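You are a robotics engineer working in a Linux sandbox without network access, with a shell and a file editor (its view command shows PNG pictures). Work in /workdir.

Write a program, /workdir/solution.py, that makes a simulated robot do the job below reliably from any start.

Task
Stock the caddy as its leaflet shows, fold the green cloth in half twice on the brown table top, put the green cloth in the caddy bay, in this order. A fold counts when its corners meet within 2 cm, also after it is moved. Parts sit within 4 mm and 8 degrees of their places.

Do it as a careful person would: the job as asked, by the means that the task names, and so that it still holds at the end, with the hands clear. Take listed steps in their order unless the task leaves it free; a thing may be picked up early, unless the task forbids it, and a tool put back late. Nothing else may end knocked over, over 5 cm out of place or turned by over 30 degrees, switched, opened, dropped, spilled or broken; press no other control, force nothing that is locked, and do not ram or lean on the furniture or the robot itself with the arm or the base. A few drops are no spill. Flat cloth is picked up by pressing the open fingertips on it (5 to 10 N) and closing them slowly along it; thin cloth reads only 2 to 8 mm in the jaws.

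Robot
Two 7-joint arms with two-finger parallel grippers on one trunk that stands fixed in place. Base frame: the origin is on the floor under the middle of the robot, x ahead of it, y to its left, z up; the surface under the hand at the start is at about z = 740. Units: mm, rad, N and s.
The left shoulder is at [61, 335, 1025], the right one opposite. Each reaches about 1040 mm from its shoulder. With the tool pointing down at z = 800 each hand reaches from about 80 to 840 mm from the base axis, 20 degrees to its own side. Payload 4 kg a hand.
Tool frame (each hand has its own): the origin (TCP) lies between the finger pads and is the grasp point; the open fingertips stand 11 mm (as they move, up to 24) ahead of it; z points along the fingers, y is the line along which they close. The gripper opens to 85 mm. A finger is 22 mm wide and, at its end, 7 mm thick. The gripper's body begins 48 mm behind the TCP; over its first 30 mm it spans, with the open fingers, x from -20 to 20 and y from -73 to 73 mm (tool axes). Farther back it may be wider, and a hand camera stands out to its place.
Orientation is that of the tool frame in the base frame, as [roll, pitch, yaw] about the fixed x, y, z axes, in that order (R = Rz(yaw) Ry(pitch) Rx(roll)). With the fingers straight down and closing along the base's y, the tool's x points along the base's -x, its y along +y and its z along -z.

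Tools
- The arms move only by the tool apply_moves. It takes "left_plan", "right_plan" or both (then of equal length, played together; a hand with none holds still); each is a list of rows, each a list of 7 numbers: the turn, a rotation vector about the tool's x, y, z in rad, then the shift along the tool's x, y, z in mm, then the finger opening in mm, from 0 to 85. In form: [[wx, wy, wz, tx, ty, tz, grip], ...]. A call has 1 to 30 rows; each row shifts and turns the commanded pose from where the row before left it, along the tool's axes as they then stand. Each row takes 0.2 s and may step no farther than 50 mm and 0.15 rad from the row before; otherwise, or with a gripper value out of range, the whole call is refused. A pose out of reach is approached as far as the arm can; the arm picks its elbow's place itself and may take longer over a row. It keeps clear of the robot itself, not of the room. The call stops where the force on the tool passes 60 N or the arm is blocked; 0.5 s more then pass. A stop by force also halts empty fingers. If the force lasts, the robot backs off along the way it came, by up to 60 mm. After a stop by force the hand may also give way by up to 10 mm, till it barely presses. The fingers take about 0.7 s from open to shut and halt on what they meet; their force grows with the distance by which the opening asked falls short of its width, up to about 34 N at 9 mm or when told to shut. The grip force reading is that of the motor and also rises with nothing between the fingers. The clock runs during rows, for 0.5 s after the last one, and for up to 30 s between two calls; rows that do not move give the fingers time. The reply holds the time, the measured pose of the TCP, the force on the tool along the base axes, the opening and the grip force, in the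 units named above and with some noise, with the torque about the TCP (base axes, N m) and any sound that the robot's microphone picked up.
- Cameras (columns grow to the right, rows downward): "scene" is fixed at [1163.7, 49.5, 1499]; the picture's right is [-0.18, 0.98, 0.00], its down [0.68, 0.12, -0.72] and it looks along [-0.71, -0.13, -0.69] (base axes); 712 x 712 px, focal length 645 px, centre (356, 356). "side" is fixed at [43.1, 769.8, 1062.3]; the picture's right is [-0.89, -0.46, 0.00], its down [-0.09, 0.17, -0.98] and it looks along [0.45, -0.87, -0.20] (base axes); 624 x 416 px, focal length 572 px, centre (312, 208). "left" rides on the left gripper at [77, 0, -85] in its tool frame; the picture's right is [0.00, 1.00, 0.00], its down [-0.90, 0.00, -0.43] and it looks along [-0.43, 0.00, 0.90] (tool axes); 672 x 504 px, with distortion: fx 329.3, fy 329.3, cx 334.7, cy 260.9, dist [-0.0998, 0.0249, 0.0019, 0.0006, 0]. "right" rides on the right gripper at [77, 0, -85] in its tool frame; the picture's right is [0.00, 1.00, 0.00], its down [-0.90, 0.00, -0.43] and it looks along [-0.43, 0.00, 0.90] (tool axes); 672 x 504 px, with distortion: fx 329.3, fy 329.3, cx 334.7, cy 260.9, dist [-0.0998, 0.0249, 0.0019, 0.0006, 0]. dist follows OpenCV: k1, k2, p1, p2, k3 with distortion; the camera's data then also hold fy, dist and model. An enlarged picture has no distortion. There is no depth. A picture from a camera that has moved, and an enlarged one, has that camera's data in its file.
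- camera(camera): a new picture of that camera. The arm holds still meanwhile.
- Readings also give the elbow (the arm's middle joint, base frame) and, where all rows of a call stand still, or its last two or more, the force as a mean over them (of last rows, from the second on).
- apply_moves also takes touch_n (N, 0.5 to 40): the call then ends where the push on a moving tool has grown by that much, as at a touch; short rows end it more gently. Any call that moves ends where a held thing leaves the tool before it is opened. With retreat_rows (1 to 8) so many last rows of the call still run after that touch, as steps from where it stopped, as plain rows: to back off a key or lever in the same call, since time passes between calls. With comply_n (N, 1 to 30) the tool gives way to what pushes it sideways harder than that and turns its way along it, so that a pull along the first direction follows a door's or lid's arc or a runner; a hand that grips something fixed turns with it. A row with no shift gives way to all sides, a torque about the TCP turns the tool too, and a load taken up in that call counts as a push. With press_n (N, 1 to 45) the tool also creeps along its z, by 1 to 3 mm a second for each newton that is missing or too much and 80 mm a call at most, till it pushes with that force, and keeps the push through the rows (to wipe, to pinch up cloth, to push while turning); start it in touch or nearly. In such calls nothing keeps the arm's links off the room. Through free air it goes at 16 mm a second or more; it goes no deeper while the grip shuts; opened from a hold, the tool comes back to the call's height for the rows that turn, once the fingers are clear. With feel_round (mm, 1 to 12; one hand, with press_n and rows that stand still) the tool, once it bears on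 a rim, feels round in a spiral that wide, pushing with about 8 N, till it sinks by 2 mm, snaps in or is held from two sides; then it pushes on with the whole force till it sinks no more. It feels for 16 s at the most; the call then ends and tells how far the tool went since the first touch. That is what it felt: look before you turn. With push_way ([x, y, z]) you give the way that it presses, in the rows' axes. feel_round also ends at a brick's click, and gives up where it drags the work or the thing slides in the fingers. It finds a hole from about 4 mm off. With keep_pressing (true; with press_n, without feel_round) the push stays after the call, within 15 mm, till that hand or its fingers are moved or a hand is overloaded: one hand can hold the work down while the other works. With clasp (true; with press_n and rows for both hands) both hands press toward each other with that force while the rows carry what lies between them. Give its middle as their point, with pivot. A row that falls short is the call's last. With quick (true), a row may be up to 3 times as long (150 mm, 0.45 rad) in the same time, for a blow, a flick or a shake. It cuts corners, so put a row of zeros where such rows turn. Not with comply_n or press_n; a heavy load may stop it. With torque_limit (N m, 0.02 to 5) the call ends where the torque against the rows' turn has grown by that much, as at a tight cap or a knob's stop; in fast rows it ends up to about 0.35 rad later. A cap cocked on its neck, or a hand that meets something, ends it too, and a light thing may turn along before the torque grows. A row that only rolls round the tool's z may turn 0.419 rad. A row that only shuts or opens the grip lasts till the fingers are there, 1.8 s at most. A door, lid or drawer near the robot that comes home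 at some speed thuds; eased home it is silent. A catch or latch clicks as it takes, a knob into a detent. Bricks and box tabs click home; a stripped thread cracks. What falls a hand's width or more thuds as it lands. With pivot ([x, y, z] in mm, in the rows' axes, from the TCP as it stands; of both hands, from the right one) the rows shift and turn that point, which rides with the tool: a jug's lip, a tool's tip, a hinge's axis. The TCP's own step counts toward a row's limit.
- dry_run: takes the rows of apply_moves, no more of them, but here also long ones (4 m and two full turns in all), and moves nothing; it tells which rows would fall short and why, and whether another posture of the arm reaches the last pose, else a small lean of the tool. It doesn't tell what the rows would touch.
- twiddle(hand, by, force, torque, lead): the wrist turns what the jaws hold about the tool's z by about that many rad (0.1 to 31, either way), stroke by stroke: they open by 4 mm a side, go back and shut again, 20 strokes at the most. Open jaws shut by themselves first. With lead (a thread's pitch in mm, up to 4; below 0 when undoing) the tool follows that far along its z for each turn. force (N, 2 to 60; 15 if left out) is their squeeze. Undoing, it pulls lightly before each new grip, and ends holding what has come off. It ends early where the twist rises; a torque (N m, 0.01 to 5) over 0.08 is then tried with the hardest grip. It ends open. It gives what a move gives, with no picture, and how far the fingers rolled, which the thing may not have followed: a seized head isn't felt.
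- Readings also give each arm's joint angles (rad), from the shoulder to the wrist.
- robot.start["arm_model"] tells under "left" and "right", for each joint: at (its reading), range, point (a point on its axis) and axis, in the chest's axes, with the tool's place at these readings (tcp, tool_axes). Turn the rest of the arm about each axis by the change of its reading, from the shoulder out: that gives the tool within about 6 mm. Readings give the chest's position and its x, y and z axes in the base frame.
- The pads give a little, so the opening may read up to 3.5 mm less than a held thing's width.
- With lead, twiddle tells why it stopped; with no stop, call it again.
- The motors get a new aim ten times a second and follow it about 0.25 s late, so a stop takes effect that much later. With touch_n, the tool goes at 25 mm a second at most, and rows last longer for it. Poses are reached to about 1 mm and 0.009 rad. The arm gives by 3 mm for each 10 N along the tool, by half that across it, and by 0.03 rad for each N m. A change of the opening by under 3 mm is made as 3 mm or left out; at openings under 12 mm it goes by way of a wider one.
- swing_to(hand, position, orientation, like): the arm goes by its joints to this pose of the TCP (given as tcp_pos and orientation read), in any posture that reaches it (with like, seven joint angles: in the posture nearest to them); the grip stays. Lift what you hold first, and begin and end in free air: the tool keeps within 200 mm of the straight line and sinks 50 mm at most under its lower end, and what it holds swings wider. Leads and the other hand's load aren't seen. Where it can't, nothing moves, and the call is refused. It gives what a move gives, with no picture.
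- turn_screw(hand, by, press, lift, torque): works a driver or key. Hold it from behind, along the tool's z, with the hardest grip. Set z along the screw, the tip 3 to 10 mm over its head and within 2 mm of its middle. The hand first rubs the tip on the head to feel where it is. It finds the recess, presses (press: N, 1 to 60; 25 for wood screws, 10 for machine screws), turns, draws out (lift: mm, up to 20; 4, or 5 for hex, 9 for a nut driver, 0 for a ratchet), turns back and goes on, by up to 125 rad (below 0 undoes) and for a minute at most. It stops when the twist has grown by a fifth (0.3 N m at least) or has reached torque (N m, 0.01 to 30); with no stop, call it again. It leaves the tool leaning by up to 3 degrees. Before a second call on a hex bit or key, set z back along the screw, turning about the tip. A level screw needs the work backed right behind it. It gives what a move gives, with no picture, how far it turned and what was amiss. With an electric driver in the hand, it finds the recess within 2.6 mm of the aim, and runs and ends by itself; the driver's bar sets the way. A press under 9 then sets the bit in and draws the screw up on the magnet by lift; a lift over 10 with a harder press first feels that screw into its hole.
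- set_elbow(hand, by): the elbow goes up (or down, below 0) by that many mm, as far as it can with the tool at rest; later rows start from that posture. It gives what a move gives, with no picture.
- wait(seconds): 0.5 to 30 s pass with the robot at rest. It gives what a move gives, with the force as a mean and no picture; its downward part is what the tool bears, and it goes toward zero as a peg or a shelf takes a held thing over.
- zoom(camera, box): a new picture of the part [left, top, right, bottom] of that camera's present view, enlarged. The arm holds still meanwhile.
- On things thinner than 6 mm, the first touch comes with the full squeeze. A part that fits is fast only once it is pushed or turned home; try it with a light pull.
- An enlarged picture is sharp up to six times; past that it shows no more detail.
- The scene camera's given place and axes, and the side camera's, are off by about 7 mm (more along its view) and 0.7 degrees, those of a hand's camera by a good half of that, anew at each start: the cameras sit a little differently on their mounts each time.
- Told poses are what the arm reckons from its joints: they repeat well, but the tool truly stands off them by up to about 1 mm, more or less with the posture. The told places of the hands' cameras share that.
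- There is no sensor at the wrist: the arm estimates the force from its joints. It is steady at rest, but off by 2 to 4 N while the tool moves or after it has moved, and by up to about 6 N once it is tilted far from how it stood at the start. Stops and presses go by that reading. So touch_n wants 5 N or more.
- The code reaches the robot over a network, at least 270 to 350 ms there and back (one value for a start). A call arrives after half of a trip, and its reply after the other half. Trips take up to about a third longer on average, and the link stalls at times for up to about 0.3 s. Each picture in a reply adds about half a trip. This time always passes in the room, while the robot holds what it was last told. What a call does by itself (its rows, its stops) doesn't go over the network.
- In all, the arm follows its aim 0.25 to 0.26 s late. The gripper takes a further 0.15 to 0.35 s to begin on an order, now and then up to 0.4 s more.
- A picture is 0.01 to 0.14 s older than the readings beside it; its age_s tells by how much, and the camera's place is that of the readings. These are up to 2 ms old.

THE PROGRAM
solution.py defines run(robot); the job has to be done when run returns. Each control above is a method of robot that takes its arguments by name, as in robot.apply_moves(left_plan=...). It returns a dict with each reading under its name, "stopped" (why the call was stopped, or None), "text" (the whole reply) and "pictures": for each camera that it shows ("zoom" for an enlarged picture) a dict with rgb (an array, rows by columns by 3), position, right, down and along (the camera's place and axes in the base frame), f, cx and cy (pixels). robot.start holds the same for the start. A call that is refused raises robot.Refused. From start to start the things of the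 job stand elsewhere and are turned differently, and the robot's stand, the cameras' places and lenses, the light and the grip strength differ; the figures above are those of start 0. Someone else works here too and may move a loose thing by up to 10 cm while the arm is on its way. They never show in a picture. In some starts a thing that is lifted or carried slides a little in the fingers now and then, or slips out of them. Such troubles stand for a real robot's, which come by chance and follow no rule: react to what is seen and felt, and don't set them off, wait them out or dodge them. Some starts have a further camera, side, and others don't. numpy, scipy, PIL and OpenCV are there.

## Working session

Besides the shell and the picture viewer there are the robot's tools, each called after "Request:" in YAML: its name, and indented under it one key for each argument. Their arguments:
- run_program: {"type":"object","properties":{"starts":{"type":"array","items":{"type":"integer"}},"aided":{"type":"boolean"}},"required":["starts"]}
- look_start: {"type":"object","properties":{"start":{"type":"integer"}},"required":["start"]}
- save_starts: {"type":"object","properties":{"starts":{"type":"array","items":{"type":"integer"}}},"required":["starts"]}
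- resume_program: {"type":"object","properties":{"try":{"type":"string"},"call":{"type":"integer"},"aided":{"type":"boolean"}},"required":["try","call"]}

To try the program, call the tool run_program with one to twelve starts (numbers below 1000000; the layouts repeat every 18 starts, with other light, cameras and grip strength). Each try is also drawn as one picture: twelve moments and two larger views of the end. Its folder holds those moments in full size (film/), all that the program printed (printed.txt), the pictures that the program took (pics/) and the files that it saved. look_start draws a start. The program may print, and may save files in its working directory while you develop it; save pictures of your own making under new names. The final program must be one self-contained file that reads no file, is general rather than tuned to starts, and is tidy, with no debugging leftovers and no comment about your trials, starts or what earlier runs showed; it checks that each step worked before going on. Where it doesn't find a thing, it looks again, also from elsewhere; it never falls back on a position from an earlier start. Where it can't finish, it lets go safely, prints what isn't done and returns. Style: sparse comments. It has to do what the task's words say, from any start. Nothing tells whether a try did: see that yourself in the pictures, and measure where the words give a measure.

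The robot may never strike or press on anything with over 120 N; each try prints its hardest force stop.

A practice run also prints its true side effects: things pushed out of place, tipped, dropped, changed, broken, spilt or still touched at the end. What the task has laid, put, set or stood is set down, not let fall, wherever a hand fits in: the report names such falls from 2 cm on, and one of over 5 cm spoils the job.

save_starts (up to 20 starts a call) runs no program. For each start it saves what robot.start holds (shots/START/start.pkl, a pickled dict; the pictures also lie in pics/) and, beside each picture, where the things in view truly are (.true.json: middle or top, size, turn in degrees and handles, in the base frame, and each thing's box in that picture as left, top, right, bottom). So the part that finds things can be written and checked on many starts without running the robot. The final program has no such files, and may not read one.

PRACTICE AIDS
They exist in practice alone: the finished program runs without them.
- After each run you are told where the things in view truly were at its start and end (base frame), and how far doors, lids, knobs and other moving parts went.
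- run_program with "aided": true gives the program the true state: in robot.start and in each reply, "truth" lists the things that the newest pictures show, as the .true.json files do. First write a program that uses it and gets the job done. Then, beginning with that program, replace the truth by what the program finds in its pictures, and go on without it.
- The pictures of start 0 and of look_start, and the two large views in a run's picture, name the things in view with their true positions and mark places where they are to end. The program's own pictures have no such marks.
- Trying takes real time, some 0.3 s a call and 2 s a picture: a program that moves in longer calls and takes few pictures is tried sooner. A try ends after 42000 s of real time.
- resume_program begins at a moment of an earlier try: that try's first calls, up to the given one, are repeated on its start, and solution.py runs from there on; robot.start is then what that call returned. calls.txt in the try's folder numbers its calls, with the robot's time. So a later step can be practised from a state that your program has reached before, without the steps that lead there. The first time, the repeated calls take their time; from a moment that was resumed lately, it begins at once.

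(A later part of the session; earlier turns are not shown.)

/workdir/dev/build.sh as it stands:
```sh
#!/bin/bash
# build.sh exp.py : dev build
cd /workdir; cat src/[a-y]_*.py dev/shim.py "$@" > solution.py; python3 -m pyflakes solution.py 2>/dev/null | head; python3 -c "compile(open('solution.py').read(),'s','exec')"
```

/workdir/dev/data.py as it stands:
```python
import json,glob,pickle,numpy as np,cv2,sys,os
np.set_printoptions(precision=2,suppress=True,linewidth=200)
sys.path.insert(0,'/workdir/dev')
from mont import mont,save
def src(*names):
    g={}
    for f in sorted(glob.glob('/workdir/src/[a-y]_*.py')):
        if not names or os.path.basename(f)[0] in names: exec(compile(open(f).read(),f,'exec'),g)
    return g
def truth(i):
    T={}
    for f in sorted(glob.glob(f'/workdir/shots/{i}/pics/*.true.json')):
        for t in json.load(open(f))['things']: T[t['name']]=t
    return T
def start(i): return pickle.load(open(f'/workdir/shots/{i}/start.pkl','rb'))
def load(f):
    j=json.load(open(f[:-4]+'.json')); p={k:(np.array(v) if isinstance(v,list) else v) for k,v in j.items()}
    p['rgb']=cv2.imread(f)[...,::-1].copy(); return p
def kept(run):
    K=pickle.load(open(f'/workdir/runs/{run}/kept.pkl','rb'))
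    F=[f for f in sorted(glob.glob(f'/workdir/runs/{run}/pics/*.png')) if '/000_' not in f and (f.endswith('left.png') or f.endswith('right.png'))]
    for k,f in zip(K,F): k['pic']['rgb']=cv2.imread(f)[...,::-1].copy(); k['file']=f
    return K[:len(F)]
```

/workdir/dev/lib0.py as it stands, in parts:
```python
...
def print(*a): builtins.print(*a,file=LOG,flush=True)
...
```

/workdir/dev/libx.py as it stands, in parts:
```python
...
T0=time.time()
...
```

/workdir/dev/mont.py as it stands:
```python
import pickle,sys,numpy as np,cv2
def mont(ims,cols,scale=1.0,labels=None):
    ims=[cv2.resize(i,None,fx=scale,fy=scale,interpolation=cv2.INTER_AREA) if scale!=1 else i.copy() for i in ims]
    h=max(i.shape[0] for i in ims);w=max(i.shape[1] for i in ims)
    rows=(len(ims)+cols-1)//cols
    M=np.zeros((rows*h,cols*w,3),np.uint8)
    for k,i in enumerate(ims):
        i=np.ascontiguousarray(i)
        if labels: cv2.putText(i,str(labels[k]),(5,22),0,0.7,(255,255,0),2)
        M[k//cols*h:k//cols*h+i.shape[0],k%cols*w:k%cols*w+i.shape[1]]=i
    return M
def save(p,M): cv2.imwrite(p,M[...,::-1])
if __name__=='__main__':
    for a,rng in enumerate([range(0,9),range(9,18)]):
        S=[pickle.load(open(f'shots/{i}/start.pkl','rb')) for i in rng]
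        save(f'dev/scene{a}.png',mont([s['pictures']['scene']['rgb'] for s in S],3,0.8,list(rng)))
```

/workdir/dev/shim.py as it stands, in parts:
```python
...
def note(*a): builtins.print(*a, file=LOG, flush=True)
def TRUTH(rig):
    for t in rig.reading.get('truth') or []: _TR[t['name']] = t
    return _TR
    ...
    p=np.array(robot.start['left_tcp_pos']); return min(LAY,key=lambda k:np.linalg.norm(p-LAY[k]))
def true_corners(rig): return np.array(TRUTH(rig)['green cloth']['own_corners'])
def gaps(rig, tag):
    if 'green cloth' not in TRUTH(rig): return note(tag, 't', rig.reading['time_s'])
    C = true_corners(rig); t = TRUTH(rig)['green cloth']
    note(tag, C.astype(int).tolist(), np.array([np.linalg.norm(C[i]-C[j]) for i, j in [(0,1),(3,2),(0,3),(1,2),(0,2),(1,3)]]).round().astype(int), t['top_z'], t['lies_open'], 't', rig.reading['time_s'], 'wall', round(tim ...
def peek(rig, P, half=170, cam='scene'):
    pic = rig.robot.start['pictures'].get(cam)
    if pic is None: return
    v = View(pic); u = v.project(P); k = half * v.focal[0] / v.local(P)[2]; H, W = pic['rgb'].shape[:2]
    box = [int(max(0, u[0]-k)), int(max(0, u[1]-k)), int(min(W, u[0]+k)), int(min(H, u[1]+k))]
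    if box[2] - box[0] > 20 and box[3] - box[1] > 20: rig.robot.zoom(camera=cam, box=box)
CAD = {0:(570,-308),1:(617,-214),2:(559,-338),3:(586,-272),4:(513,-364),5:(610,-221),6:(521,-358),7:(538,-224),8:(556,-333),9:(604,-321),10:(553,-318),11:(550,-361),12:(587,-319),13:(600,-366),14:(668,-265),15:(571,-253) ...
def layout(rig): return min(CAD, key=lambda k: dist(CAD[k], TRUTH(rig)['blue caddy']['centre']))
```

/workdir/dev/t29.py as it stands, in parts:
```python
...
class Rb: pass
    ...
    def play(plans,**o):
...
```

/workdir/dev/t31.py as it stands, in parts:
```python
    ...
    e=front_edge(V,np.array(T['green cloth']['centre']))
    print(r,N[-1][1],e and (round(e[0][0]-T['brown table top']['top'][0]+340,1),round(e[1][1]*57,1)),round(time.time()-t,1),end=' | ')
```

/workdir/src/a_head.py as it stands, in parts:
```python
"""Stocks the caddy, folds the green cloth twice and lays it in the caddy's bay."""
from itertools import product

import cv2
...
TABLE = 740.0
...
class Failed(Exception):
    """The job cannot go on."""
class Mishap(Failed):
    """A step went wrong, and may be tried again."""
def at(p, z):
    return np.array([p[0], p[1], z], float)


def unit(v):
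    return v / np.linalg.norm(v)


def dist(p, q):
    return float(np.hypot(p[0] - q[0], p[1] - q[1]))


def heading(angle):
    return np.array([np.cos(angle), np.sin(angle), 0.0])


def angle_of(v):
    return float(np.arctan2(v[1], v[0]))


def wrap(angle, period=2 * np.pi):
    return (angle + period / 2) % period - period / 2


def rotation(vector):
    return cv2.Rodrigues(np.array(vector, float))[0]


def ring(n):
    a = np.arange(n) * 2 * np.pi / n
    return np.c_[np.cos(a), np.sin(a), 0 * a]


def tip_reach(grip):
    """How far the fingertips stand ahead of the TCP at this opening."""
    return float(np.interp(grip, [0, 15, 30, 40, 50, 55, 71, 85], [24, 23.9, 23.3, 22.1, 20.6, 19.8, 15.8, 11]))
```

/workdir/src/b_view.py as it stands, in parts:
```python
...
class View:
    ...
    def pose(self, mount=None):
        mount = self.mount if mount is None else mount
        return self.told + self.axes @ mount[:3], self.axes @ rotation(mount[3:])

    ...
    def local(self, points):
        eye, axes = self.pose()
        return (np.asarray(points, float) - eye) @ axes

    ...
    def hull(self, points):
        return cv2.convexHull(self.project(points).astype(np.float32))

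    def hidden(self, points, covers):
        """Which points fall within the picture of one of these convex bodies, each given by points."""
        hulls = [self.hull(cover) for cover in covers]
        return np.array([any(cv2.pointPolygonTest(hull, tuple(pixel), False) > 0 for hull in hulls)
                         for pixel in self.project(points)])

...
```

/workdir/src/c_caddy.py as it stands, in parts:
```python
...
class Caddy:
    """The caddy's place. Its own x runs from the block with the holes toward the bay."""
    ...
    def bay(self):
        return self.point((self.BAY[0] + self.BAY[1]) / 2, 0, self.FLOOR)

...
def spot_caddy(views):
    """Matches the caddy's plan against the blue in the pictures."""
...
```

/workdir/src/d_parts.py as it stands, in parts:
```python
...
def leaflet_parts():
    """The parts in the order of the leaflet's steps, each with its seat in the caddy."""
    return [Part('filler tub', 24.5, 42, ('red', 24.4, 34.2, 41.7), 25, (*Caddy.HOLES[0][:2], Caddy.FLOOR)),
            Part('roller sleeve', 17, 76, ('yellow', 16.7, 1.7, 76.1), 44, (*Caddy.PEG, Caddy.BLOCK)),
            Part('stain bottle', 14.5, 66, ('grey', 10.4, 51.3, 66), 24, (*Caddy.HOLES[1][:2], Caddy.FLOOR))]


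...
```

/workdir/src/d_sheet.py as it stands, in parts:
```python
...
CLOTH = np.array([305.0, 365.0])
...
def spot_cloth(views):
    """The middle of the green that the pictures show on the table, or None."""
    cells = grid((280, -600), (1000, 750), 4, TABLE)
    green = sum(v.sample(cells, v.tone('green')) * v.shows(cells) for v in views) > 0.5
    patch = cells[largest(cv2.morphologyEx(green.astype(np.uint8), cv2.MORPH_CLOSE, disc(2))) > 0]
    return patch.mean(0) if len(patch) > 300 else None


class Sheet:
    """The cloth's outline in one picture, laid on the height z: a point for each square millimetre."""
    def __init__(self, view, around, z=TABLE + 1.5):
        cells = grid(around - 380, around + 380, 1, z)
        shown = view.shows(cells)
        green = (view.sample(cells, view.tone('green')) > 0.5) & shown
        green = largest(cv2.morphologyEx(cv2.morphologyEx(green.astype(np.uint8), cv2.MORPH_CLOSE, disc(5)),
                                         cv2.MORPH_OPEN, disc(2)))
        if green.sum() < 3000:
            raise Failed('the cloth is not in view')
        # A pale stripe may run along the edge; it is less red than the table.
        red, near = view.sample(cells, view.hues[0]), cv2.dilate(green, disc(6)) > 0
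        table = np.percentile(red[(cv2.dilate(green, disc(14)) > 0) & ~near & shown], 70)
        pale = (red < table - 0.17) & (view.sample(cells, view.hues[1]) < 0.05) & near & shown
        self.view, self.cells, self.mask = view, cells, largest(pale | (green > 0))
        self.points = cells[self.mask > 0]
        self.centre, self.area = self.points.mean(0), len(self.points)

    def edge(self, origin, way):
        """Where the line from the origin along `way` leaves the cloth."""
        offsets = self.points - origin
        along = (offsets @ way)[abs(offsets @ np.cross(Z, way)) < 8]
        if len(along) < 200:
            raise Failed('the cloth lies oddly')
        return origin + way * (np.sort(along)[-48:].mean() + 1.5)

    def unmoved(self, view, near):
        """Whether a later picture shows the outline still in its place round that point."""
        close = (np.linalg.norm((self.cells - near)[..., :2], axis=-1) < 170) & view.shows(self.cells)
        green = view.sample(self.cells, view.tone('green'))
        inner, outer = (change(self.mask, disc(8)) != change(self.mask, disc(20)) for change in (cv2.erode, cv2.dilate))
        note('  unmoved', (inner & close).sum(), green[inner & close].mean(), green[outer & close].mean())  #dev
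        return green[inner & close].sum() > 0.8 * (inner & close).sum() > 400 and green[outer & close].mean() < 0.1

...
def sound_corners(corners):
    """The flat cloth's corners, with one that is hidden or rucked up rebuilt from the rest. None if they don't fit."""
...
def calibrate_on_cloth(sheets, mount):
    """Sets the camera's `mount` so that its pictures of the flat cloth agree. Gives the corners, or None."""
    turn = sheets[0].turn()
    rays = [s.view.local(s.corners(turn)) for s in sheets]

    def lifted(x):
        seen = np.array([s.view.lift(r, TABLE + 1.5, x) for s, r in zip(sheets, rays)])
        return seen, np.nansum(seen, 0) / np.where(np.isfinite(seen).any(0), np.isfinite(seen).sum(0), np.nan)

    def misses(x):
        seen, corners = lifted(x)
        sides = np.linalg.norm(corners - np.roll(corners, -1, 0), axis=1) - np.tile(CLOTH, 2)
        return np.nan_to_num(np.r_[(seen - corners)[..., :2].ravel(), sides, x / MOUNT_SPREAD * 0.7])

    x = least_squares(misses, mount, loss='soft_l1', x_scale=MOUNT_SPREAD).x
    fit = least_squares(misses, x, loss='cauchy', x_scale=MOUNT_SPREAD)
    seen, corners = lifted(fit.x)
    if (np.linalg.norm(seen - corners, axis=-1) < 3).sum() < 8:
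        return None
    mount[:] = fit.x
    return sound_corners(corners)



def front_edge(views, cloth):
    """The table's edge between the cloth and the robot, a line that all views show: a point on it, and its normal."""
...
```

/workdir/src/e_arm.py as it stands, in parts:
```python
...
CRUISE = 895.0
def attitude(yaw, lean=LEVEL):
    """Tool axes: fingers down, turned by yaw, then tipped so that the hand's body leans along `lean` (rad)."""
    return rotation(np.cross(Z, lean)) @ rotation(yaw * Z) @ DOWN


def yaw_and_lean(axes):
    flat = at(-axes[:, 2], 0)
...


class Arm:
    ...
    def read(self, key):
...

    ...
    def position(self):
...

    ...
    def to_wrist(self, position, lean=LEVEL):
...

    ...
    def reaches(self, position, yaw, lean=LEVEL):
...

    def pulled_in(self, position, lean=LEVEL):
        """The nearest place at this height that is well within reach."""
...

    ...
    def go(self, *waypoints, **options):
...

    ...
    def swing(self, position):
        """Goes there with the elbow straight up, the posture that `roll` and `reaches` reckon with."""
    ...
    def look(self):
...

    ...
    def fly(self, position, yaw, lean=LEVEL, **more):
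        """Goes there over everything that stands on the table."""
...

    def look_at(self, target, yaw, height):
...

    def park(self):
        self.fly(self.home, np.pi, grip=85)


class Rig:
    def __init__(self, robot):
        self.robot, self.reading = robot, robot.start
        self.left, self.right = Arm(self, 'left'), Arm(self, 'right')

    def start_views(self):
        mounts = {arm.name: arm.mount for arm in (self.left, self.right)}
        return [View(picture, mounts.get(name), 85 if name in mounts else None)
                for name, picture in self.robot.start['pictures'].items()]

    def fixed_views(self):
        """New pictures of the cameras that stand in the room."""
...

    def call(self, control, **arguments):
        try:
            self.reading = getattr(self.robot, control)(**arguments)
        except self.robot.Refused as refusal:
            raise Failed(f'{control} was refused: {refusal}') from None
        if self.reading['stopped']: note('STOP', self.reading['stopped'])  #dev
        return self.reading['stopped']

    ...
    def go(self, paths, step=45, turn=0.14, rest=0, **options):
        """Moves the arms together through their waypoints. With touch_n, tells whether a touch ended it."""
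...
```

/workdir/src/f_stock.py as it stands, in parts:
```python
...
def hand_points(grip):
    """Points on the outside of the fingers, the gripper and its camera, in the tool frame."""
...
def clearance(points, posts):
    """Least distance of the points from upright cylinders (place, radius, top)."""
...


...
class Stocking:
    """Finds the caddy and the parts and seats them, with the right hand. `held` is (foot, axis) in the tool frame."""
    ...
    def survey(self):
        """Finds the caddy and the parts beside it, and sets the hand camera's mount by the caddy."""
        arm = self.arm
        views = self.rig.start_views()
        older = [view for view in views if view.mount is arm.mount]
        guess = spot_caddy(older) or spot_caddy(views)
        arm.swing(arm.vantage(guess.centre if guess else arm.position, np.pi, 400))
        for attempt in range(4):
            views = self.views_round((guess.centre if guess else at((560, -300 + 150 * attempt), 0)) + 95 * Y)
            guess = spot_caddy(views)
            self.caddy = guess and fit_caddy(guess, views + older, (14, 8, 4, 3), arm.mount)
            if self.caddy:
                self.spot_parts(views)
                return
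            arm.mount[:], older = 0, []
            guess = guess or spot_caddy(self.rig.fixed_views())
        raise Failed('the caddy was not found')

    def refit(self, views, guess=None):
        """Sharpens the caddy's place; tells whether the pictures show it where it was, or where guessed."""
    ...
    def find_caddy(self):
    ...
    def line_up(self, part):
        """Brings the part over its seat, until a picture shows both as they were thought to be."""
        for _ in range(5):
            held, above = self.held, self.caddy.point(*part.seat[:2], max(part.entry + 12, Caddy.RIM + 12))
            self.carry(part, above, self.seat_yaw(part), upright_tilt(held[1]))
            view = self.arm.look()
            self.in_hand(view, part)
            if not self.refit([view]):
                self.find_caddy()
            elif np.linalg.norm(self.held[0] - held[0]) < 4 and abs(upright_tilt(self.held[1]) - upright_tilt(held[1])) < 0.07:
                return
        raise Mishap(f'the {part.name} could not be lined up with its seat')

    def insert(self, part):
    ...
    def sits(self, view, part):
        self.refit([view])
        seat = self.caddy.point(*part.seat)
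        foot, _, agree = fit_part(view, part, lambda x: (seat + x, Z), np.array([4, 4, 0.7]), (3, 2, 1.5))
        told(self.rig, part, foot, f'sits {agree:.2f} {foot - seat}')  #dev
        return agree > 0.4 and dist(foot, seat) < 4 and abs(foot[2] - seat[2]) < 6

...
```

```bash
cd /workdir; cp src/g_fold.py dev/g_fold_022.py; python3 - <<'E'
import re
def sub(f,a,b):
    s=open(f).read(); assert s.count(a)==1,(f,a,s.count(a)); open(f,'w').write(s.replace(a,b))
sub('src/b_view.py',"hulls = [self.hull(cover) for cover in covers]","hulls = [self.hull(cover) for cover in covers if self.local(cover)[:, 2].min() > 40]")
sub('src/f_stock.py','''        for _ in range(5):
            held, above = self.held, self.caddy.point(*part.seat[:2], max(part.entry + 12, Caddy.RIM + 12))
''','''        confirmed = False
        for _ in range(5):
            held, above = self.held, self.caddy.point(*part.seat[:2], max(part.entry, Caddy.RIM) + 12)
''')
sub('src/f_stock.py','''            if not self.refit([view]):
                self.find_caddy()
''','''            if not (self.refit([view]) or confirmed):
                self.find_caddy()
                confirmed = dist(self.caddy.point(*part.seat), above) < 2
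''')
sub('src/f_stock.py',"abs(foot[2] - seat[2]) < 6","-9 < foot[2] - seat[2] < 6")
sub('src/f_stock.py','''        arm = self.arm
        views = self.rig.start_views()
''','''        arm, views = self.arm, self.rig.start_views()
        self.rig.left.swing(self.rig.left.home)
''')
sub('src/d_sheet.py',"raise Failed('the cloth is not in view')","raise Mishap('the cloth is not in view')")
sub('src/d_sheet.py',"raise Failed('the cloth lies oddly')","raise Mishap('the cloth lies oddly')")
sub('src/d_sheet.py',"return sound_corners(corners)\n\n\n\n","return sound_corners(corners)\n\n\n")
sub('src/a_head.py',"from itertools import product\n","from functools import partial\nfrom itertools import product\n")
E
cat > src/g_fold.py <<'E'


# ---------------------------------------------------------------- folding

def edgewise(turn, pitch, skew, roll=0):
    """Axes of a hand that points along `turn` and down by `pitch`, with one finger over the other."""
    return (rotation(turn * Z) @ rotation(pitch * Y) @ rotation(-roll * X) @ rotation(skew * Z)
            @ rotation(-np.pi / 2 * Y) @ attitude(-np.pi / 2))


class Folding:
    """Folds the cloth with its free edges toward the table's front edge, where a finger gets under all layers.

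    `away` and `left` are the table's axes; `origin` lies on the front edge, in line with the caddy's left side."""
    SLANT = 0.17

    def __init__(self, rig, stocking):
        self.rig, self.stocking = rig, stocking
        self.origin, self.away, self.left, self.turn = None, X, Y, 0.0
        self.place, self.two_layers = None, None

    def point(self, away, left, z):
        return at(self.origin + away * self.away + left * self.left, z)

    def own(self, points):
        return (points - self.origin) @ rotation(self.turn * Z)

    def note_edge(self, point, normal):
        self.away, self.left, self.turn = normal, np.cross(Z, normal), angle_of(normal)
        corners = [self.stocking.caddy.point(*np.multiply(Caddy.HALF, s), 0) for s in product((-1, 1), repeat=2)]
        self.origin = at(point, 0) + self.left * max((corner - point) @ self.left for corner in corners)

    def find(self, height):
        """Brings the left camera over the cloth and gives its picture."""
        arm = self.rig.left
        places = [at((600, y), TABLE) for y in (150, 400, -100)]
        if self.place is None:
            self.place = spot_cloth(self.rig.fixed_views())
        for _ in range(6):
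            place = places[0] if self.place is None else self.place
            view = arm.look_at(place, self.turn + np.pi, height)
            self.place = spot_cloth([view])
            if self.place is None:
                places.append(places.pop(0))
            elif dist(self.place, place) < 45:
                return view
        raise Failed('the cloth was not found')

    def survey(self):
        """Pictures of the flat cloth from three sides set the left camera's mount. Gives a Sheet and the corners."""
        arm, view = self.rig.left, self.find(470)
        sheet = Sheet(view, self.place)
        views = [arm.look_at(sheet.centre, sheet.turn() + k * np.pi / 2, 470) for k in (1, 3)]
        corners = calibrate_on_cloth([sheet] + [Sheet(v, self.place) for v in views], arm.mount)
        if corners is not None and AIDED(self.rig): note('cloth', (corners - true_corners(self.rig))[:, :2].ravel(), arm.mount * [1, 1, 1, 57, 57, 57])  #dev
        edge = front_edge([view, *views], self.place)
        if corners is None or edge is None:
            raise Mishap("the flat cloth and the table's edge could not be measured")
        self.note_edge(*edge)
        return Sheet(view, self.place), corners

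    def measure(self, layers):
        """The folded cloth's outline and corners, once it is seen to have the size that so many layers make."""
        for height in (320, 360, 420):
            sheet = Sheet(self.find(height), self.place, TABLE + 4)
            corners = sheet.corners(self.turn)
            note('seen', layers, sheet.area, self.own(corners)[:, :2].ravel())  #dev
            if np.isfinite(corners).all() and 0.85 < sheet.area * layers / CLOTH.prod() < 1.25:
                return sheet, corners
        raise Failed(f'the cloth does not lie in {layers} even layers')

    def retried(self, step, tries=4):
        """Runs a step that takes hold of the cloth; after a mishap it lets go and begins it again."""
        for left_over in reversed(range(tries)):
            try:
                return step(left_over)
            except Mishap as mishap:
                note('MISHAP', mishap); self.rig.fixed_views()  #dev
                if not left_over:
                    raise
                self.rig.withdraw()

    def pinch(self, arms, opening, force, still=None):
        """Presses the open fingertips on the cloth and closes them along it; the finger toward `still` stays put."""
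        self.rig.play({arm: [[0] * 6 + [opening]] * 3 for arm in arms}, press_n=force)
        widths = [*np.linspace(opening, 12, int((opening - 12) / 6) + 2), 0]
        plans = {}
        for arm in arms:
            side = 0 if still is None else np.sign(arm.axes[:, 1] @ still)
            plans[arm] = [[0, 0, 0, 0, side * (a - b) / 2, tip_reach(a) - tip_reach(b) - 0.01, b]
                          for a, b in zip(widths, widths[1:])] + [[0] * 7] * 3
        self.rig.play(plans, press_n=force)
        for a in arms: note('pinch', a.name, a.position, 'F', a.read('contact_force'), 'w', a.width, a.read('finger_force'))  #dev
        self.rig.play({arm: [[0, 0, 0, 0, 0, -force, 0]] for arm in arms})

    def check_held(self, arms):
        if min(arm.width for arm in arms) < 1.2:
            raise Mishap('the cloth is not in the jaws')

    def take_middle(self, _):
        """Both hands pinch the middle line. Gives their poses for laying it down, and where the strip will lie."""
        rig, left, right = self.rig, self.rig.left, self.rig.right
        sheet, corners = self.survey()
        across, sides = unit(corners[2:].mean(0) - corners[:2].mean(0)), {left: 1, right: -1}
        # The far half comes to lie on top, and needs a little more length.
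        middle = corners.mean(0) - 2.5 * np.cross(across, Z)
        grips = {arm: sheet.edge(middle, s * across) - 32 * s * across for arm, s in sides.items()}
        crease, half = self.point(137, 250 - 137 * self.SLANT, 0), dist(*grips.values()) / 2
        turn = self.turn - self.SLANT
        inward, along = heading(turn), heading(turn + np.pi / 2)
        out = next((out for out in np.arange(0, 0.6, 0.1) if right.reaches(at(grips[right], 800), -np.pi / 2, -out * across)
                    and right.reaches(at(crease - half * along, 800), -np.pi / 2, 0.25 * inward - out * along)), 0.6)
        outs = {left: 0, right: out}
        note('plan', out, crease)  #dev
        for arm in sides:
            lean = -outs[arm] * across
            arm.fly(arm.pulled_in(at(grips[arm], 860) + 100 * lean, lean), angle_of(-across), lean, grip=45)
        if not all(sheet.unmoved(arm.look(), grips[arm]) for arm in sides):
            raise Mishap('the cloth is not where it was')
        rig.go({arm: [dict(tip=at(grips[arm], z + 11 * outs[arm])) for z in (770, 745)] for arm in sides})
        self.pinch(sides, 45, 7)
        self.check_held(sides)
        rig.go({arm: [dict(by=28 * Z)] for arm in sides}, step=25)
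        self.check_held(sides)
        path = ((215, 900), (215, 890), (170, 868), (135, 852), (66, 793), (0, 744))
        return {arm: [dict(tip=at(crease - short * inward + s * (half - 11 * outs[arm]) * along, z), yaw=turn - np.pi / 2,
                           lean=0.25 * inward - outs[arm] * along) for short, z in path]
                for arm, s in sides.items()}, crease - 76 * inward

    def first_fold(self):
        """Lifts the middle line till the halves hang together, and lays them down, drawing away from the robot."""
        rig = self.rig
        rig.right.park()
        paths, self.place = self.retried(self.take_middle)
        rig.go(paths, step=20)
        rig.go({arm: [dict(grip=25)] for arm in paths})
        inward = heading(self.turn - self.SLANT)
        rig.go({arm: [dict(by=35 * Z + 12 * inward), dict(by=60 * Z - 25 * inward)] for arm in paths}, step=35)
        gaps(rig, 'fold1')  #dev
        rig.right.park()

    def bring_out(self, layers, inset, slant, least, most):
        """Slides the folded cloth till its near edge stands out over the table's by `least` to `most`.

        That is measured `inset` from its left end or, if below 0, from its right. Gives the outline, corners and point."""
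        arm = self.rig.left
        arm.go(dict(grip=85))
        for _ in range(6):
            sheet, corners = self.measure(layers)
            askew = wrap(sheet.turn() - self.turn + slant, np.pi / 2)
            turn = self.turn - slant + askew
            inward, along = heading(turn), heading(turn + np.pi / 2)
            point = sheet.edge(corners[3 if inset > 0 else 0] + 40 * inward - inset * along, -inward)
            overhang = -self.own(point)[0]
            note('  overhang', round(overhang, 1), round(askew, 2))  #dev
            if least < overhang < most and abs(askew) < 0.13:
                return sheet, corners, point
            lever = max(46, overhang + 20) * inward - np.sign(inset) * 41 * along
            shift = (overhang - (least + most) / 2) * self.away
            arm.fly(at(point + lever, 830), turn + np.pi, grip=85)
            arm.go(dict(tip=at(point + lever, 760)), dict(tip=at(point + lever, TABLE + layers + 0.5)), step=20)
            self.rig.play({arm: [[0] * 6 + [85]] * 3}, press_n=5)
            note('  slide', shift, 'z', arm.position[2], arm.read('contact_force'))  #dev
            end = at(point + shift + rotation(-askew * Z) @ lever, arm.position[2])
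            arm.go(dict(to=end, yaw=turn - askew + np.pi), step=6, turn=0.03, rest=2, press_n=5)
            note('  slid', arm.position - end, arm.read('contact_force'))  #dev
            self.rig.play({arm: [[0, 0, 0, 0, 0, -8, 85]]})
            arm.go(dict(by=60 * Z), step=20)
            gaps(self.rig, 'pushed')  #dev
            self.place = self.place + shift
        raise Failed("the cloth could not be slid over the table's edge")

    def clamp(self, sheet, point, turn, skew):
        """The right hand scoops up the edge that stands out at this point and shuts on it. Gives the fingertips' place."""
        arm, side = self.rig.right, self.own(point)[1]
        axes = edgewise(turn, 0.45, skew)
        tip = self.point(-1.5 - 11 * abs(axes[:, 0] @ self.away), side, 745.5)

        def lower_finger(back, z, pitch, grip):
            up = rotation(turn * Z) @ rotation(pitch * Y) @ Z
            return dict(tip=at(tip - back * self.away, z) + grip / 2 * up, axes=edgewise(turn, pitch, skew), grip=grip)

        arm.fly(arm.pulled_in(at(tip - 30 * self.away, CRUISE + 30)), turn - np.pi / 2, grip=85)
        if not sheet.unmoved(arm.look(), point):
            raise Mishap('the cloth is not where it was')
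        arm.go(lower_finger(50, 765, 0.85, 85), lower_finger(43, 704, 0.58, 85))
        arm.go(lower_finger(2, 704, 0.45, 85), step=12)
        arm.look()  #dev
        arm.go(*[lower_finger(2, 743 - 0.7 * max(grip - 30, 0), 0.45, grip) for grip in range(78, 11, -6)],
               dict(tip=tip, grip=0), rest=5)
        note('  jaws', arm.width, arm.read('finger_force'), arm.read('contact_force'), arm.position + 24 * arm.axes[:, 2] - tip, AIDED(self.rig) and self.own(true_corners(self.rig))[:, :2].ravel(), self.own(tip))  #dev
        gaps(self.rig, 'clamped'); arm.look()  #dev
        self.check_held([arm])
        return tip

    def take_end(self, _):
        """The right hand clamps the strip's two right corners, the left pinches that end. Gives their way across."""
        left, right, inset = self.rig.left, self.rig.right, 41
        sheet, corners, point = self.bring_out(2, -24, self.SLANT, 12, 38)
        across, middle = unit(corners[3] - corners[0]), (corners[0] + corners[3]) / 2
        inward = np.cross(across, Z)
        turn, skew = angle_of(inward), -0.42 if corners[3][1] < 230 else -0.55
        held = sheet.edge(middle + 108 * inward, -across) + inset * across
        start = held - (inset + 21) / 2 * across
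        left.fly(at(start + 40 * inward + 240 * across, 930), turn + np.pi, grip=inset + 21)
        tip = self.clamp(sheet, point, turn, skew)
        self.two_layers = min(right.width, 2.8)
        left.go(dict(to=at(start, 830)), dict(tip=at(start, 749), lean=-0.04 * across))
        self.pinch([left], inset + 21, 10, across)
        self.check_held([left, right])
        self.place = corners[3] + 76 * inward - 91 * across
        paths = {left: [], right: []}
        for share, z, lean, roll in ((0.05, 27, -0.05, 0.25), (0.225, 82, 0, 0.9), (0.425, 118, 0, 1.5), (0.575, 118, 0.24, 2),
                                     (0.8, 75, 0.48, 2.6), (0.96, 27, 0.6, 3), (1, 14, 0.6, np.pi)):
            # The top layers settle a little toward the robot, and the pinched end a little short.
            shifts = [share * ((2 * (middle - p) @ across + extra) * across + 6 * inward) for p, extra in ((held, 8), (tip, 0))]
            paths[left].append(dict(tip=at(held + shifts[0], 743 + z), lean=lean * across))
            paths[right].append(dict(tip=at(tip + shifts[1], 745 + 1.12 * z),
                                     axes=edgewise(turn, 0.45 + 0.2 * np.sin(roll), skew, roll)))
        return paths, turn

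    def second_fold(self):
        """Turns the strip's right end over onto its left end."""
        rig, left, right = self.rig, self.rig.left, self.rig.right
        paths, turn = self.retried(self.take_end)
        across = heading(turn + np.pi / 2)
        rig.go(paths, step=20)
        gaps(rig, 'down')  #dev
        left.go(dict(grip=20))
        left.go(dict(by=35 * across + 15 * Z), dict(by=10 * across + 100 * Z), step=15)
        right.go(dict(grip=16, by=2 * Z), rest=2)
        right.go(dict(by=-38 * right.axes[:, 2]), step=10)
        gaps(rig, 'fold2'); right.look()  #dev
        up = self.point(-10, 70 - self.origin[1], 880)
        right.go(dict(by=60 * Z), *[dict(tip=up, axes=edgewise(turn, 1.35 - 0.17 * k, 0, 0.7 * k)) for k in (3, 2, 1, 0)])
        right.park()
        left.go(dict(grip=85))
        self.measure(4)

    def take_pile(self, left_over):
        """The right hand clamps all four layers near the corners. Gives the fingertips' place and the hand's skew."""
        arm, more = self.rig.right, 3 * (3 - left_over)
        sheet, _, point = self.bring_out(4, self.INSET, 0, 21 + more, 31 + more)
        self.rig.left.park()
        skew = np.arcsin(max(point[1] - 170, self.stocking.caddy.bay[0] - 620, 0) / 334)
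        tip = self.clamp(sheet, point, self.turn, skew)
        if left_over and not 1.3 < arm.width - self.two_layers < 5:
            raise Mishap('the four layers are not flat in the jaws')
        return tip, skew

    INSET = 50

    def stow(self):
        """Lets the pile hang from its free edges, turns it along the bay, and draws it in over the right wall."""
        rig, arm, length = self.rig, self.rig.right, 127
        tip, skew = self.retried(self.take_pile)
        side = self.own(tip)[1]

        def hold(tip, tilt, turn):
            return dict(tip=tip, axes=edgewise(turn, np.pi / 2 - tilt, skew))

        def over_bay(left, z, tilt, share):
            caddy = self.stocking.caddy
            along = wrap(caddy.pose[2], np.pi)
            return hold(caddy.bay + rotation(along * Z) @ [share * (81 - self.INSET), left, z], tilt, along - np.pi / 2)

        arm.go(*[hold(self.point(0.9 * length * (1 - np.cos(a)), side, 746 + (length + 5) * np.sin(a)),
                      min(1.65 - a, 1.1), self.turn) for a in np.linspace(0.2, 1.5, 6)], step=20)
        start, entry = self.point(0.85 * length, side, 961), over_bay(170, 215, 0.1, 0.3)
        arm.go(hold(start + 0.1 * (entry['tip'] - start), 0.1, self.turn), step=20, rest=3)
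        gaps(rig, 'hung')  #dev
        arm.go(entry, step=25, turn=0.1, rest=3)
        arm.go(over_bay(-122, 215, 0.1, 0.3), step=25, rest=3)
        self.check_held([arm])
        view = arm.look()
        if not self.stocking.refit([view]):
            self.stocking.refit([view], spot_caddy([view]))
        gaps(rig, 'over'); peek(rig, self.stocking.caddy.bay + 100 * Z, 190)  #dev
        arm.go(*[over_bay(*p) for p in ((-122, 215, 0.1, 0.3), (-122, 160, 0.1, 0.3), (-90, 125, 0.25, 0.5), (-50, 95, 0.45, 0.7),
                                        (0, 63, 0.55, 0.9), (45, 32, 0.55, 1), (length - 88, 14, 0.55, 1))], step=15)
        gaps(rig, 'laid'); note('  force', arm.read('contact_force')); peek(rig, self.stocking.caddy.bay + 100 * Z, 190)  #dev
        arm.go(dict(grip=22), rest=2)
        arm.go(dict(by=-35 * arm.axes[:, 2]), dict(by=10 * Y + 70 * Z), step=12)
        gaps(rig, 'bay')  #dev
        arm.go(dict(grip=85))
        self.check_stowed()

    def check_stowed(self):
        caddy = self.stocking.caddy
        sheet = Sheet(self.rig.right.look_at(caddy.bay, np.pi, 320), caddy.bay, Caddy.FLOOR + 8)
        own = caddy.own(sheet.points) - caddy.own(caddy.bay)
        inside = (abs(own[:, :2]) < np.add([(Caddy.BAY[1] - Caddy.BAY[0]) / 2, Caddy.BAY[2]], 5)).all(1).mean()
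        note('inbay', sheet.area, round(inside, 3), own.min(0), own.max(0))  #dev
        if inside < 0.95 or not 0.7 < 4 * sheet.area / CLOTH.prod() < 1.25:
            raise Failed('the cloth does not lie neatly in the bay')
E
cat > src/h_main.py <<'E'


def run(robot):
    rig = Rig(robot)
    stocking = Stocking(rig)
    folding = Folding(rig, stocking)
    steps = {'find the caddy': stocking.survey,
             **{f'seat the {part.name}': partial(stocking.stock, part) for part in stocking.parts},
             'fold the cloth once': folding.first_fold, 'fold it again': folding.second_fold,
             'lay it in the bay': folding.stow}
    for number, step in enumerate(steps.values()):
        note('STEP', list(steps)[number], 't', rig.reading['time_s'], 'wall', round(time.time() - T0))  #dev
        try:
            step()
        except Exception as failure:
            import traceback; note('ERR', repr(failure), traceback.format_exc()); rig.fixed_views()  #dev
            print(f'Stopped, because {failure}. Not done: {", ".join(list(steps)[number:])}.')
            break
    try:
        rig.withdraw()
    except Failed as failure:
        print(f'The hands could not be parked, because {failure}.')
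E
```

```text
(no output)
```

```bash
cd /workdir; python3 - <<'E'
def sub(f,a,b):
    s=open(f).read(); assert s.count(a)==1,(f,a,s.count(a)); open(f,'w').write(s.replace(a,b))
sub('src/e_arm.py','''    def park(self):
        self.fly(self.home, np.pi, grip=85)
''','''    def park(self):
        self.fly(self.home, np.pi, grip=85)

    def withdraw(self):
        """Lowers what the hand still holds until it is borne, lets go, backs off and parks."""
        if self.width > self.grip + 1.2 and self.position[2] > 800:
            self.go(dict(z=TABLE + 30), touch_n=8, step=10)
        if self.position[2] < CRUISE:
            lean = self.pose()[4:7]
            self.go(dict(grip=min(self.width + 25, 85)))
            self.go(dict(by=-40 * self.axes[:, 2], lean=0.8 * lean), dict(by=60 * Z, lean=0.6 * lean), step=20)
        if np.linalg.norm(self.position - self.home) > 20:
            self.park()
''')
sub('src/e_arm.py','''    def call(self, control''','''    def withdraw(self):
        self.left.withdraw()
        self.right.withdraw()

    def call(self, control''')
sub('src/d_sheet.py','''def unmoved(self, view, near):''','''def unmoved(self, view, near, radius):''')
sub('src/d_sheet.py','''axis=-1) < 170)''','''axis=-1) < radius)''')
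sub('src/g_fold.py','''grips[arm]) for arm in sides):''','''grips[arm], 170) for arm in sides):''')
sub('src/g_fold.py','''sheet.unmoved(arm.look(), point)''','''sheet.unmoved(arm.look(), point, 110)''')
sub('src/g_fold.py','''        rig.right.park()

    def bring''','''        rig.right.park()
        self.measure(2)

    def bring''')
sub('src/g_fold.py','''        right.park()
        left.go(dict(grip=85))
''','''        right.park()
''')
sub('src/g_fold.py','''        arm = self.rig.left
        arm.go(dict(grip=85))
''','''        arm = self.rig.left
''')
sub('src/g_fold.py','''        if self.place is None:
            self.place = spot_cloth(self.rig.fixed_views())
''','''        if self.place is None:
            self.place = spot_cloth(self.rig.fixed_views())
        if arm.grip < 85:
            arm.go(dict(grip=85))
''')
sub('src/g_fold.py','''    INSET = 50

''','')
sub('src/g_fold.py','''    SLANT = 0.17
''','''    SLANT, INSET = 0.17, 50
''')
open('dev/shim.py','a').write("def AIDED(rig): return 'green cloth' in TRUTH(rig)\n")
E
cat > dev/t29.py <<'E'
# kinematic mock of the cloth part: checks reach and hand-hand distance for all layouts
import sys; sys.path.insert(0,'dev')
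from data import *
g=src(); notes=[]; g.update(note=lambda *a:notes.append(a),gaps=lambda *a:None,peek=lambda *a:None,AIDED=lambda r:False); globals().update(g)
class Rb: pass
VERB=len(sys.argv)>1; WH=[None]; np.set_printoptions(precision=0,suppress=True)
def mock(rig,stat,cad):
    def play(plans,**o):
        for k in range(len(next(iter(plans.values())))):
            for arm,rows in plans.items():
                r=np.array(rows[k],float); A=arm.axes; p=arm.position+A@r[3:6]; A=A@rotation(r[:3]); arm.grip=r[6]; rig.reading[f'{arm.name}_grip_width']=r[6] or 4.5
                assert np.linalg.norm(r[:3])<0.15 and np.linalg.norm(r[3:6])<50 and 0<=r[6]<=85,r
                rig.reading[f'{arm.name}_tcp_pos']=p; rig.reading[f'{arm.name}_orientation']=Rotation.from_matrix(A).as_euler('xyz')
                yaw,lean=yaw_and_lean(A); stat[arm.name]=max(stat.get(arm.name,0),np.linalg.norm(arm.to_wrist(p,lean)))
                if VERB and arm is rig.right and (np.linalg.norm(arm.to_wrist(p,lean))>712 or dist(rig.right.to_wrist(p,lean)+rig.right.shoulder,rig.left.shoulder)<115): print('   R',p,round(np.linalg.norm(arm.to_wrist(p,lean))),rig.right.to_wrist(p,lean)+rig.right.shoulder,rig.left.shoulder,round(arm.grip))
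                stat['x']=min(stat.get('x',999),(arm.to_wrist(p,lean)+arm.shoulder)[0])
                stat['oll']=min(stat.get('oll',9),np.pi-abs(arm.roll(p,yaw,lean)-np.pi)) if np.linalg.norm(lean)<.7 else stat.get('oll',9); stat['base']=min(stat.get('base',999),dist(rig.right.to_wrist(p,lean)+rig.right.shoulder,rig.left.shoulder)) if arm is rig.right else stat.get('base',999)
            pts=[a.position+np.r_[hand_points(a.grip),[(*q[:2],z) for q in 46*ring(12) for z in range(-140,-330,-30)]]@a.axes.T for a in (rig.left,rig.right)]
            D=np.linalg.norm(pts[0][:,None]-pts[1],axis=-1); a_,b_=np.unravel_index(D.argmin(),D.shape)
            if D.min()<stat.get('gap',999) and D.min()<25 and VERB: WH[0]=(round(D.min()),(pts[0][a_]-rig.left.position)@rig.left.axes,(pts[1][b_]-rig.right.position)@rig.right.axes,rig.left.position,rig.right.position,rig.left.grip,rig.right.grip)
            stat['gap']=min(stat.get('gap',999),D.min())
            P=np.r_[pts[0],pts[1]]; stat['parts']=min(stat.get('parts',999),clearance(P,stat['posts']))
            own=cad.own(P); outside=(abs(own[:,:2])-Caddy.HALF).max(1); inside=np.min([own[:,0]-Caddy.BAY[0],Caddy.BAY[1]-own[:,0],Caddy.BAY[2]-abs(own[:,1])],0)
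            stat['wall']=min(stat.get('wall',99),np.max([outside,inside,own[:,2]-770],0).min())
            stat['table']=min(stat.get('table',99),np.maximum(P[:,2]-740,FRONT-P[:,0]).min())
    rig.play=play
class S:
    area=0
    def __init__(s,C,t=0): s.C=np.array(C,float); s.centre=s.C.mean(0); s.t=t
    def edge(s,o,w):
        P=s.C[:,:2].astype(np.float32); t=0
        while cv2.pointPolygonTest(P,tuple((o+t*w)[:2]),False)>0: t+=1
        return o+t*w
    def unmoved(s,*a): return True
    def turn(s): return s.t
for i in range(18):
    r=Rb(); r.start=start(i); rig=Rig(r); rig.reading=dict(rig.reading); T=truth(i); c=T['blue caddy']; cad=Caddy(*c['centre'][:2],np.radians(c['yaw']+90))
    St=Rb(); St.caddy=cad; St.refit=lambda *a:True
    J=Folding(rig,St); C=np.array(T['green cloth']['own_corners']); L,R=rig.left,rig.right
    FRONT=T['brown table top']['top'][0]-350; J.note_edge(np.array([T['brown table top']['top'][0]-350,0,740]),X)
    for a in (L,R): rig.reading[f'{a.name}_tcp_pos']=a.home; rig.reading[f'{a.name}_orientation']=Rotation.from_matrix(attitude(np.pi)).as_euler('xyz'); a.look=lambda:None
    out=[]
    def phase(f):
        stat=dict(posts=[(cad.point(*p.seat),p.radius,p.seat[2]+p.height) for p in leaflet_parts()]); mock(rig,stat,cad); v=f(); del stat['posts']
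        out.append(' '.join(f'{k[0]}{round(float(v),1 if k=="oll" else None)}' for k,v in stat.items())); return v
    def rect(a,b,c,d,sl): o=J.point(0,250,744); A=rotation(-sl*Z); return S([o+A@[x,y,0] for x,y in ((a,c),(b,c),(b,d),(a,d))],-sl)
    Q=[]
    def measure(n):
        s=Q.pop(0); L.go(dict(grip=85)); L.look_at(s.centre,np.pi,320); J.place=s.centre; return s,s.C
    J.measure=measure; J.survey=lambda:(S(C),C); J.check_stowed=lambda:R.look_at(cad.bay,np.pi,320)
    notes.clear(); J.pinch=lambda arms,*a:[a.go(dict(grip=0)) for a in arms]
    strip,pile,flush=rect(0,152,-182,182,.17),rect(0,152,0,182,.17),rect(-26,126,0,182,0)
    Q[:]=[strip]; phase(J.first_fold)
    Q[:]=[strip,pile]; phase(J.second_fold); J.two_layers=2.5
    Q[:]=[pile,flush]; phase(lambda:(J.stow(),rig.withdraw()))
    if VERB:
        Q[:]=[strip]; phase(lambda:(J.take_end(1),rig.withdraw())); J.two_layers=2.5; Q[:]=[flush]; phase(lambda:(J.take_pile(3),rig.withdraw())); out=out[3:]
        print(WH[0]); WH[0]=None
    print(i,'out',round([n for n in notes if n[0]=='plan'][0][1],1),' | '.join(out))
E
python3 dev/t29.py; python3 dev/t29.py v | head -30
```

```text
0 out 0.0 r593 x311 o1.3 b509 g161 p57 w44 t-1 l562 | l605 x29 o1.3 b231 g70 p25 w12 t3 r493 | l485 x28 o2.5 b165 g155 p99 w11 t3 r657
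1 out 0.3 r706 x380 o1.5 b542 g180 p61 w43 t-4 l636 | l596 x120 o1.1 b144 g70 p28 w25 t0 r589 | l530 x141 o2.4 b184 g80 p87 w5 t3 r706
2 out 0.0 r555 x311 o1.2 b526 g162 p99 w50 t-1 l568 | l621 x29 o1.3 b231 g70 p99 w13 t3 r490 | l493 x28 o2.5 b183 g175 p31 w11 t3 r635
3 out 0.0 r615 x361 o1.5 b489 g161 p99 w64 t-1 l595 | l593 x70 o1.2 b167 g70 p99 w37 t0 r534 | l501 x81 o2.4 b166 g103 p52 w8 t3 r670
4 out 0.0 r602 x311 o1.2 b555 g162 p69 w47 t-1 l580 | l649 x29 o1.3 b231 g70 p20 w13 t3 r491 | l510 x28 o2.4 b214 g205 p99 w11 t3 r614
5 out 0.0 r680 x361 o1.6 b458 g161 p57 w51 t-1 l588 | l565 x70 o1.2 b128 g70 p24 w12 t0 r573 | l490 x89 o2.4 b166 g64 p90 w5 t4 r704
6 out 0.0 r561 x311 o1.2 b536 g160 p84 w58 t-1 l571 | l630 x29 o1.3 b229 g70 p35 w27 t3 r490 | l498 x28 o2.5 b194 g186 p99 w11 t3 r626
7 out 0.0 r635 x311 o1.6 b436 g161 p64 w47 t-1 l542 | l539 x20 o1.3 b134 g70 p20 w17 t0 r558 | l466 x36 o2.5 b162 g79 p95 w6 t4 r675
8 out 0.0 r598 x311 o1.2 b530 g159 p57 w44 t-1 l570 | l625 x29 o1.3 b231 g70 p18 w12 t3 r491 | l496 x28 o2.5 b186 g178 p99 w11 t3 r636
9 out 0.0 r667 x361 o1.2 b540 g156 p57 w48 t-1 l610 | l639 x79 o1.2 b244 g70 p20 w13 t3 r514 | l523 x78 o2.4 b188 g161 p99 w11 t4 r675
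10 out 0.0 r601 x311 o1.3 b514 g162 p57 w48 t-1 l563 | l610 x29 o1.3 b231 g70 p21 w17 t3 r493 | l487 x28 o2.5 b168 g162 p99 w11 t3 r652
11 out 0.0 r601 x311 o1.2 b550 g158 p59 w47 t-1 l576 | l643 x29 o1.3 b229 g70 p21 w17 t3 r491 | l505 x28 o2.4 b210 g202 p99 w11 t3 r619
12 out 0.0 r632 x311 o1.3 b509 g156 p51 w50 t-1 l562 | l604 x29 o1.3 b231 g70 p32 w22 t3 r493 | l484 x28 o2.5 b165 g155 p99 w11 t3 r678
13 out 0.0 r633 x361 o1.2 b575 g159 p57 w50 t-1 l623 | l671 x79 o1.2 b243 g70 p20 w13 t3 r511 | l541 x78 o2.4 b225 g200 p99 w11 t3 r658
14 out 0.0 r696 x380 o1.5 b533 g160 p57 w44 t-1 l646 | l638 x120 o1.1 b198 g70 p24 w12 t0 r539 | l546 x135 o2.3 b215 g115 p97 w7 t3 r689
15 out 0.0 r659 x311 o1.5 b463 g161 p99 w44 t-1 l561 | l563 x20 o1.3 b166 g70 p99 w12 t0 r526 | l466 x31 o2.5 b163 g107 p51 w8 t4 r650
16 out 0.0 r665 x361 o1.4 b516 g157 p67 w55 t-1 l602 | l617 x70 o1.2 b203 g70 p21 w16 t0 r514 | l512 x78 o2.4 b166 g135 p99 w10 t4 r681
17 out 0.0 r560 x311 o1.2 b557 g162 p61 w47 t-1 l581 | l650 x29 o1.3 b230 g70 p20 w17 t3 r491 | l510 x28 o2.4 b217 g208 p99 w11 t3 r614
None
0 out 0.0 l627 x73 o2.3 b267 g70 p25 w12 t3 r468 | l465 x26 o2.6 b165 g155 p99 w99 t3 r601
None
1 out 0.3 l617 x197 o2.5 b186 g70 p28 w25 t0 r581 | l493 x139 o2.6 b184 g80 p99 w99 t3 r706
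None
2 out 0.0 l643 x73 o2.3 b289 g70 p99 w13 t3 r463 | l464 x27 o2.5 b183 g175 p99 w99 t3 r580
None
3 out 0.0 l615 x147 o2.5 b194 g70 p99 w37 t0 r525 | l465 x80 o2.7 b166 g103 p99 w99 t3 r668
None
4 out 0.0 l669 x73 o2.3 b320 g70 p20 w13 t3 r463 | l475 x27 o2.4 b214 g205 p99 w99 t3 r554
None
5 out 0.0 l587 x147 o2.5 b159 g70 p24 w12 t0 r564 | l466 x88 o2.7 b166 g64 p99 w99 t3 r704
None
6 out 0.0 l651 x73 o2.3 b300 g70 p35 w27 t3 r463 | l464 x27 o2.5 b194 g186 p99 w99 t3 r570
None
7 out 0.0 l563 x97 o2.4 b149 g70 p20 w17 t0 r548 | l466 x35 o2.7 b152 g79 p99 w99 t4 r675
None
8 out 0.0 l646 x73 o2.3 b292 g70 p18 w12 t3 r464 | l464 x27 o2.5 b186 g178 p99 w99 t3 r578
None
9 out 0.0 l660 x123 o2.4 b281 g70 p20 w13 t3 r469 | l487 x77 o2.6 b188 g161 p99 w99 t4 r616
None
10 out 0.0 l632 x73 o2.3 b274 g70 p21 w17 t3 r468 | l464 x27 o2.5 b168 g162 p99 w99 t3 r595
None
11 out 0.0 l664 x73 o2.3 b315 g70 p21 w17 t3 r464 | l471 x27 o2.5 b210 g202 p99 w99 t3 r557
None
12 out 0.0 l626 x73 o2.3 b267 g70 p32 w20 t3 r468 | l465 x26 o2.6 b165 g155 p99 w99 t3 r601
None
13 out 0.0 l691 x124 o2.3 b321 g70 p20 w13 t3 r463 | l506 x76 o2.5 b225 g200 p99 w99 t3 r579
None
14 out 0.0 l658 x197 o2.4 b233 g70 p24 w12 t0 r523 | l509 x133 o2.6 b215 g115 p99 w99 t3 r680
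```

```bash
cd /workdir; dev/build.sh
```

```text
(no output)
```

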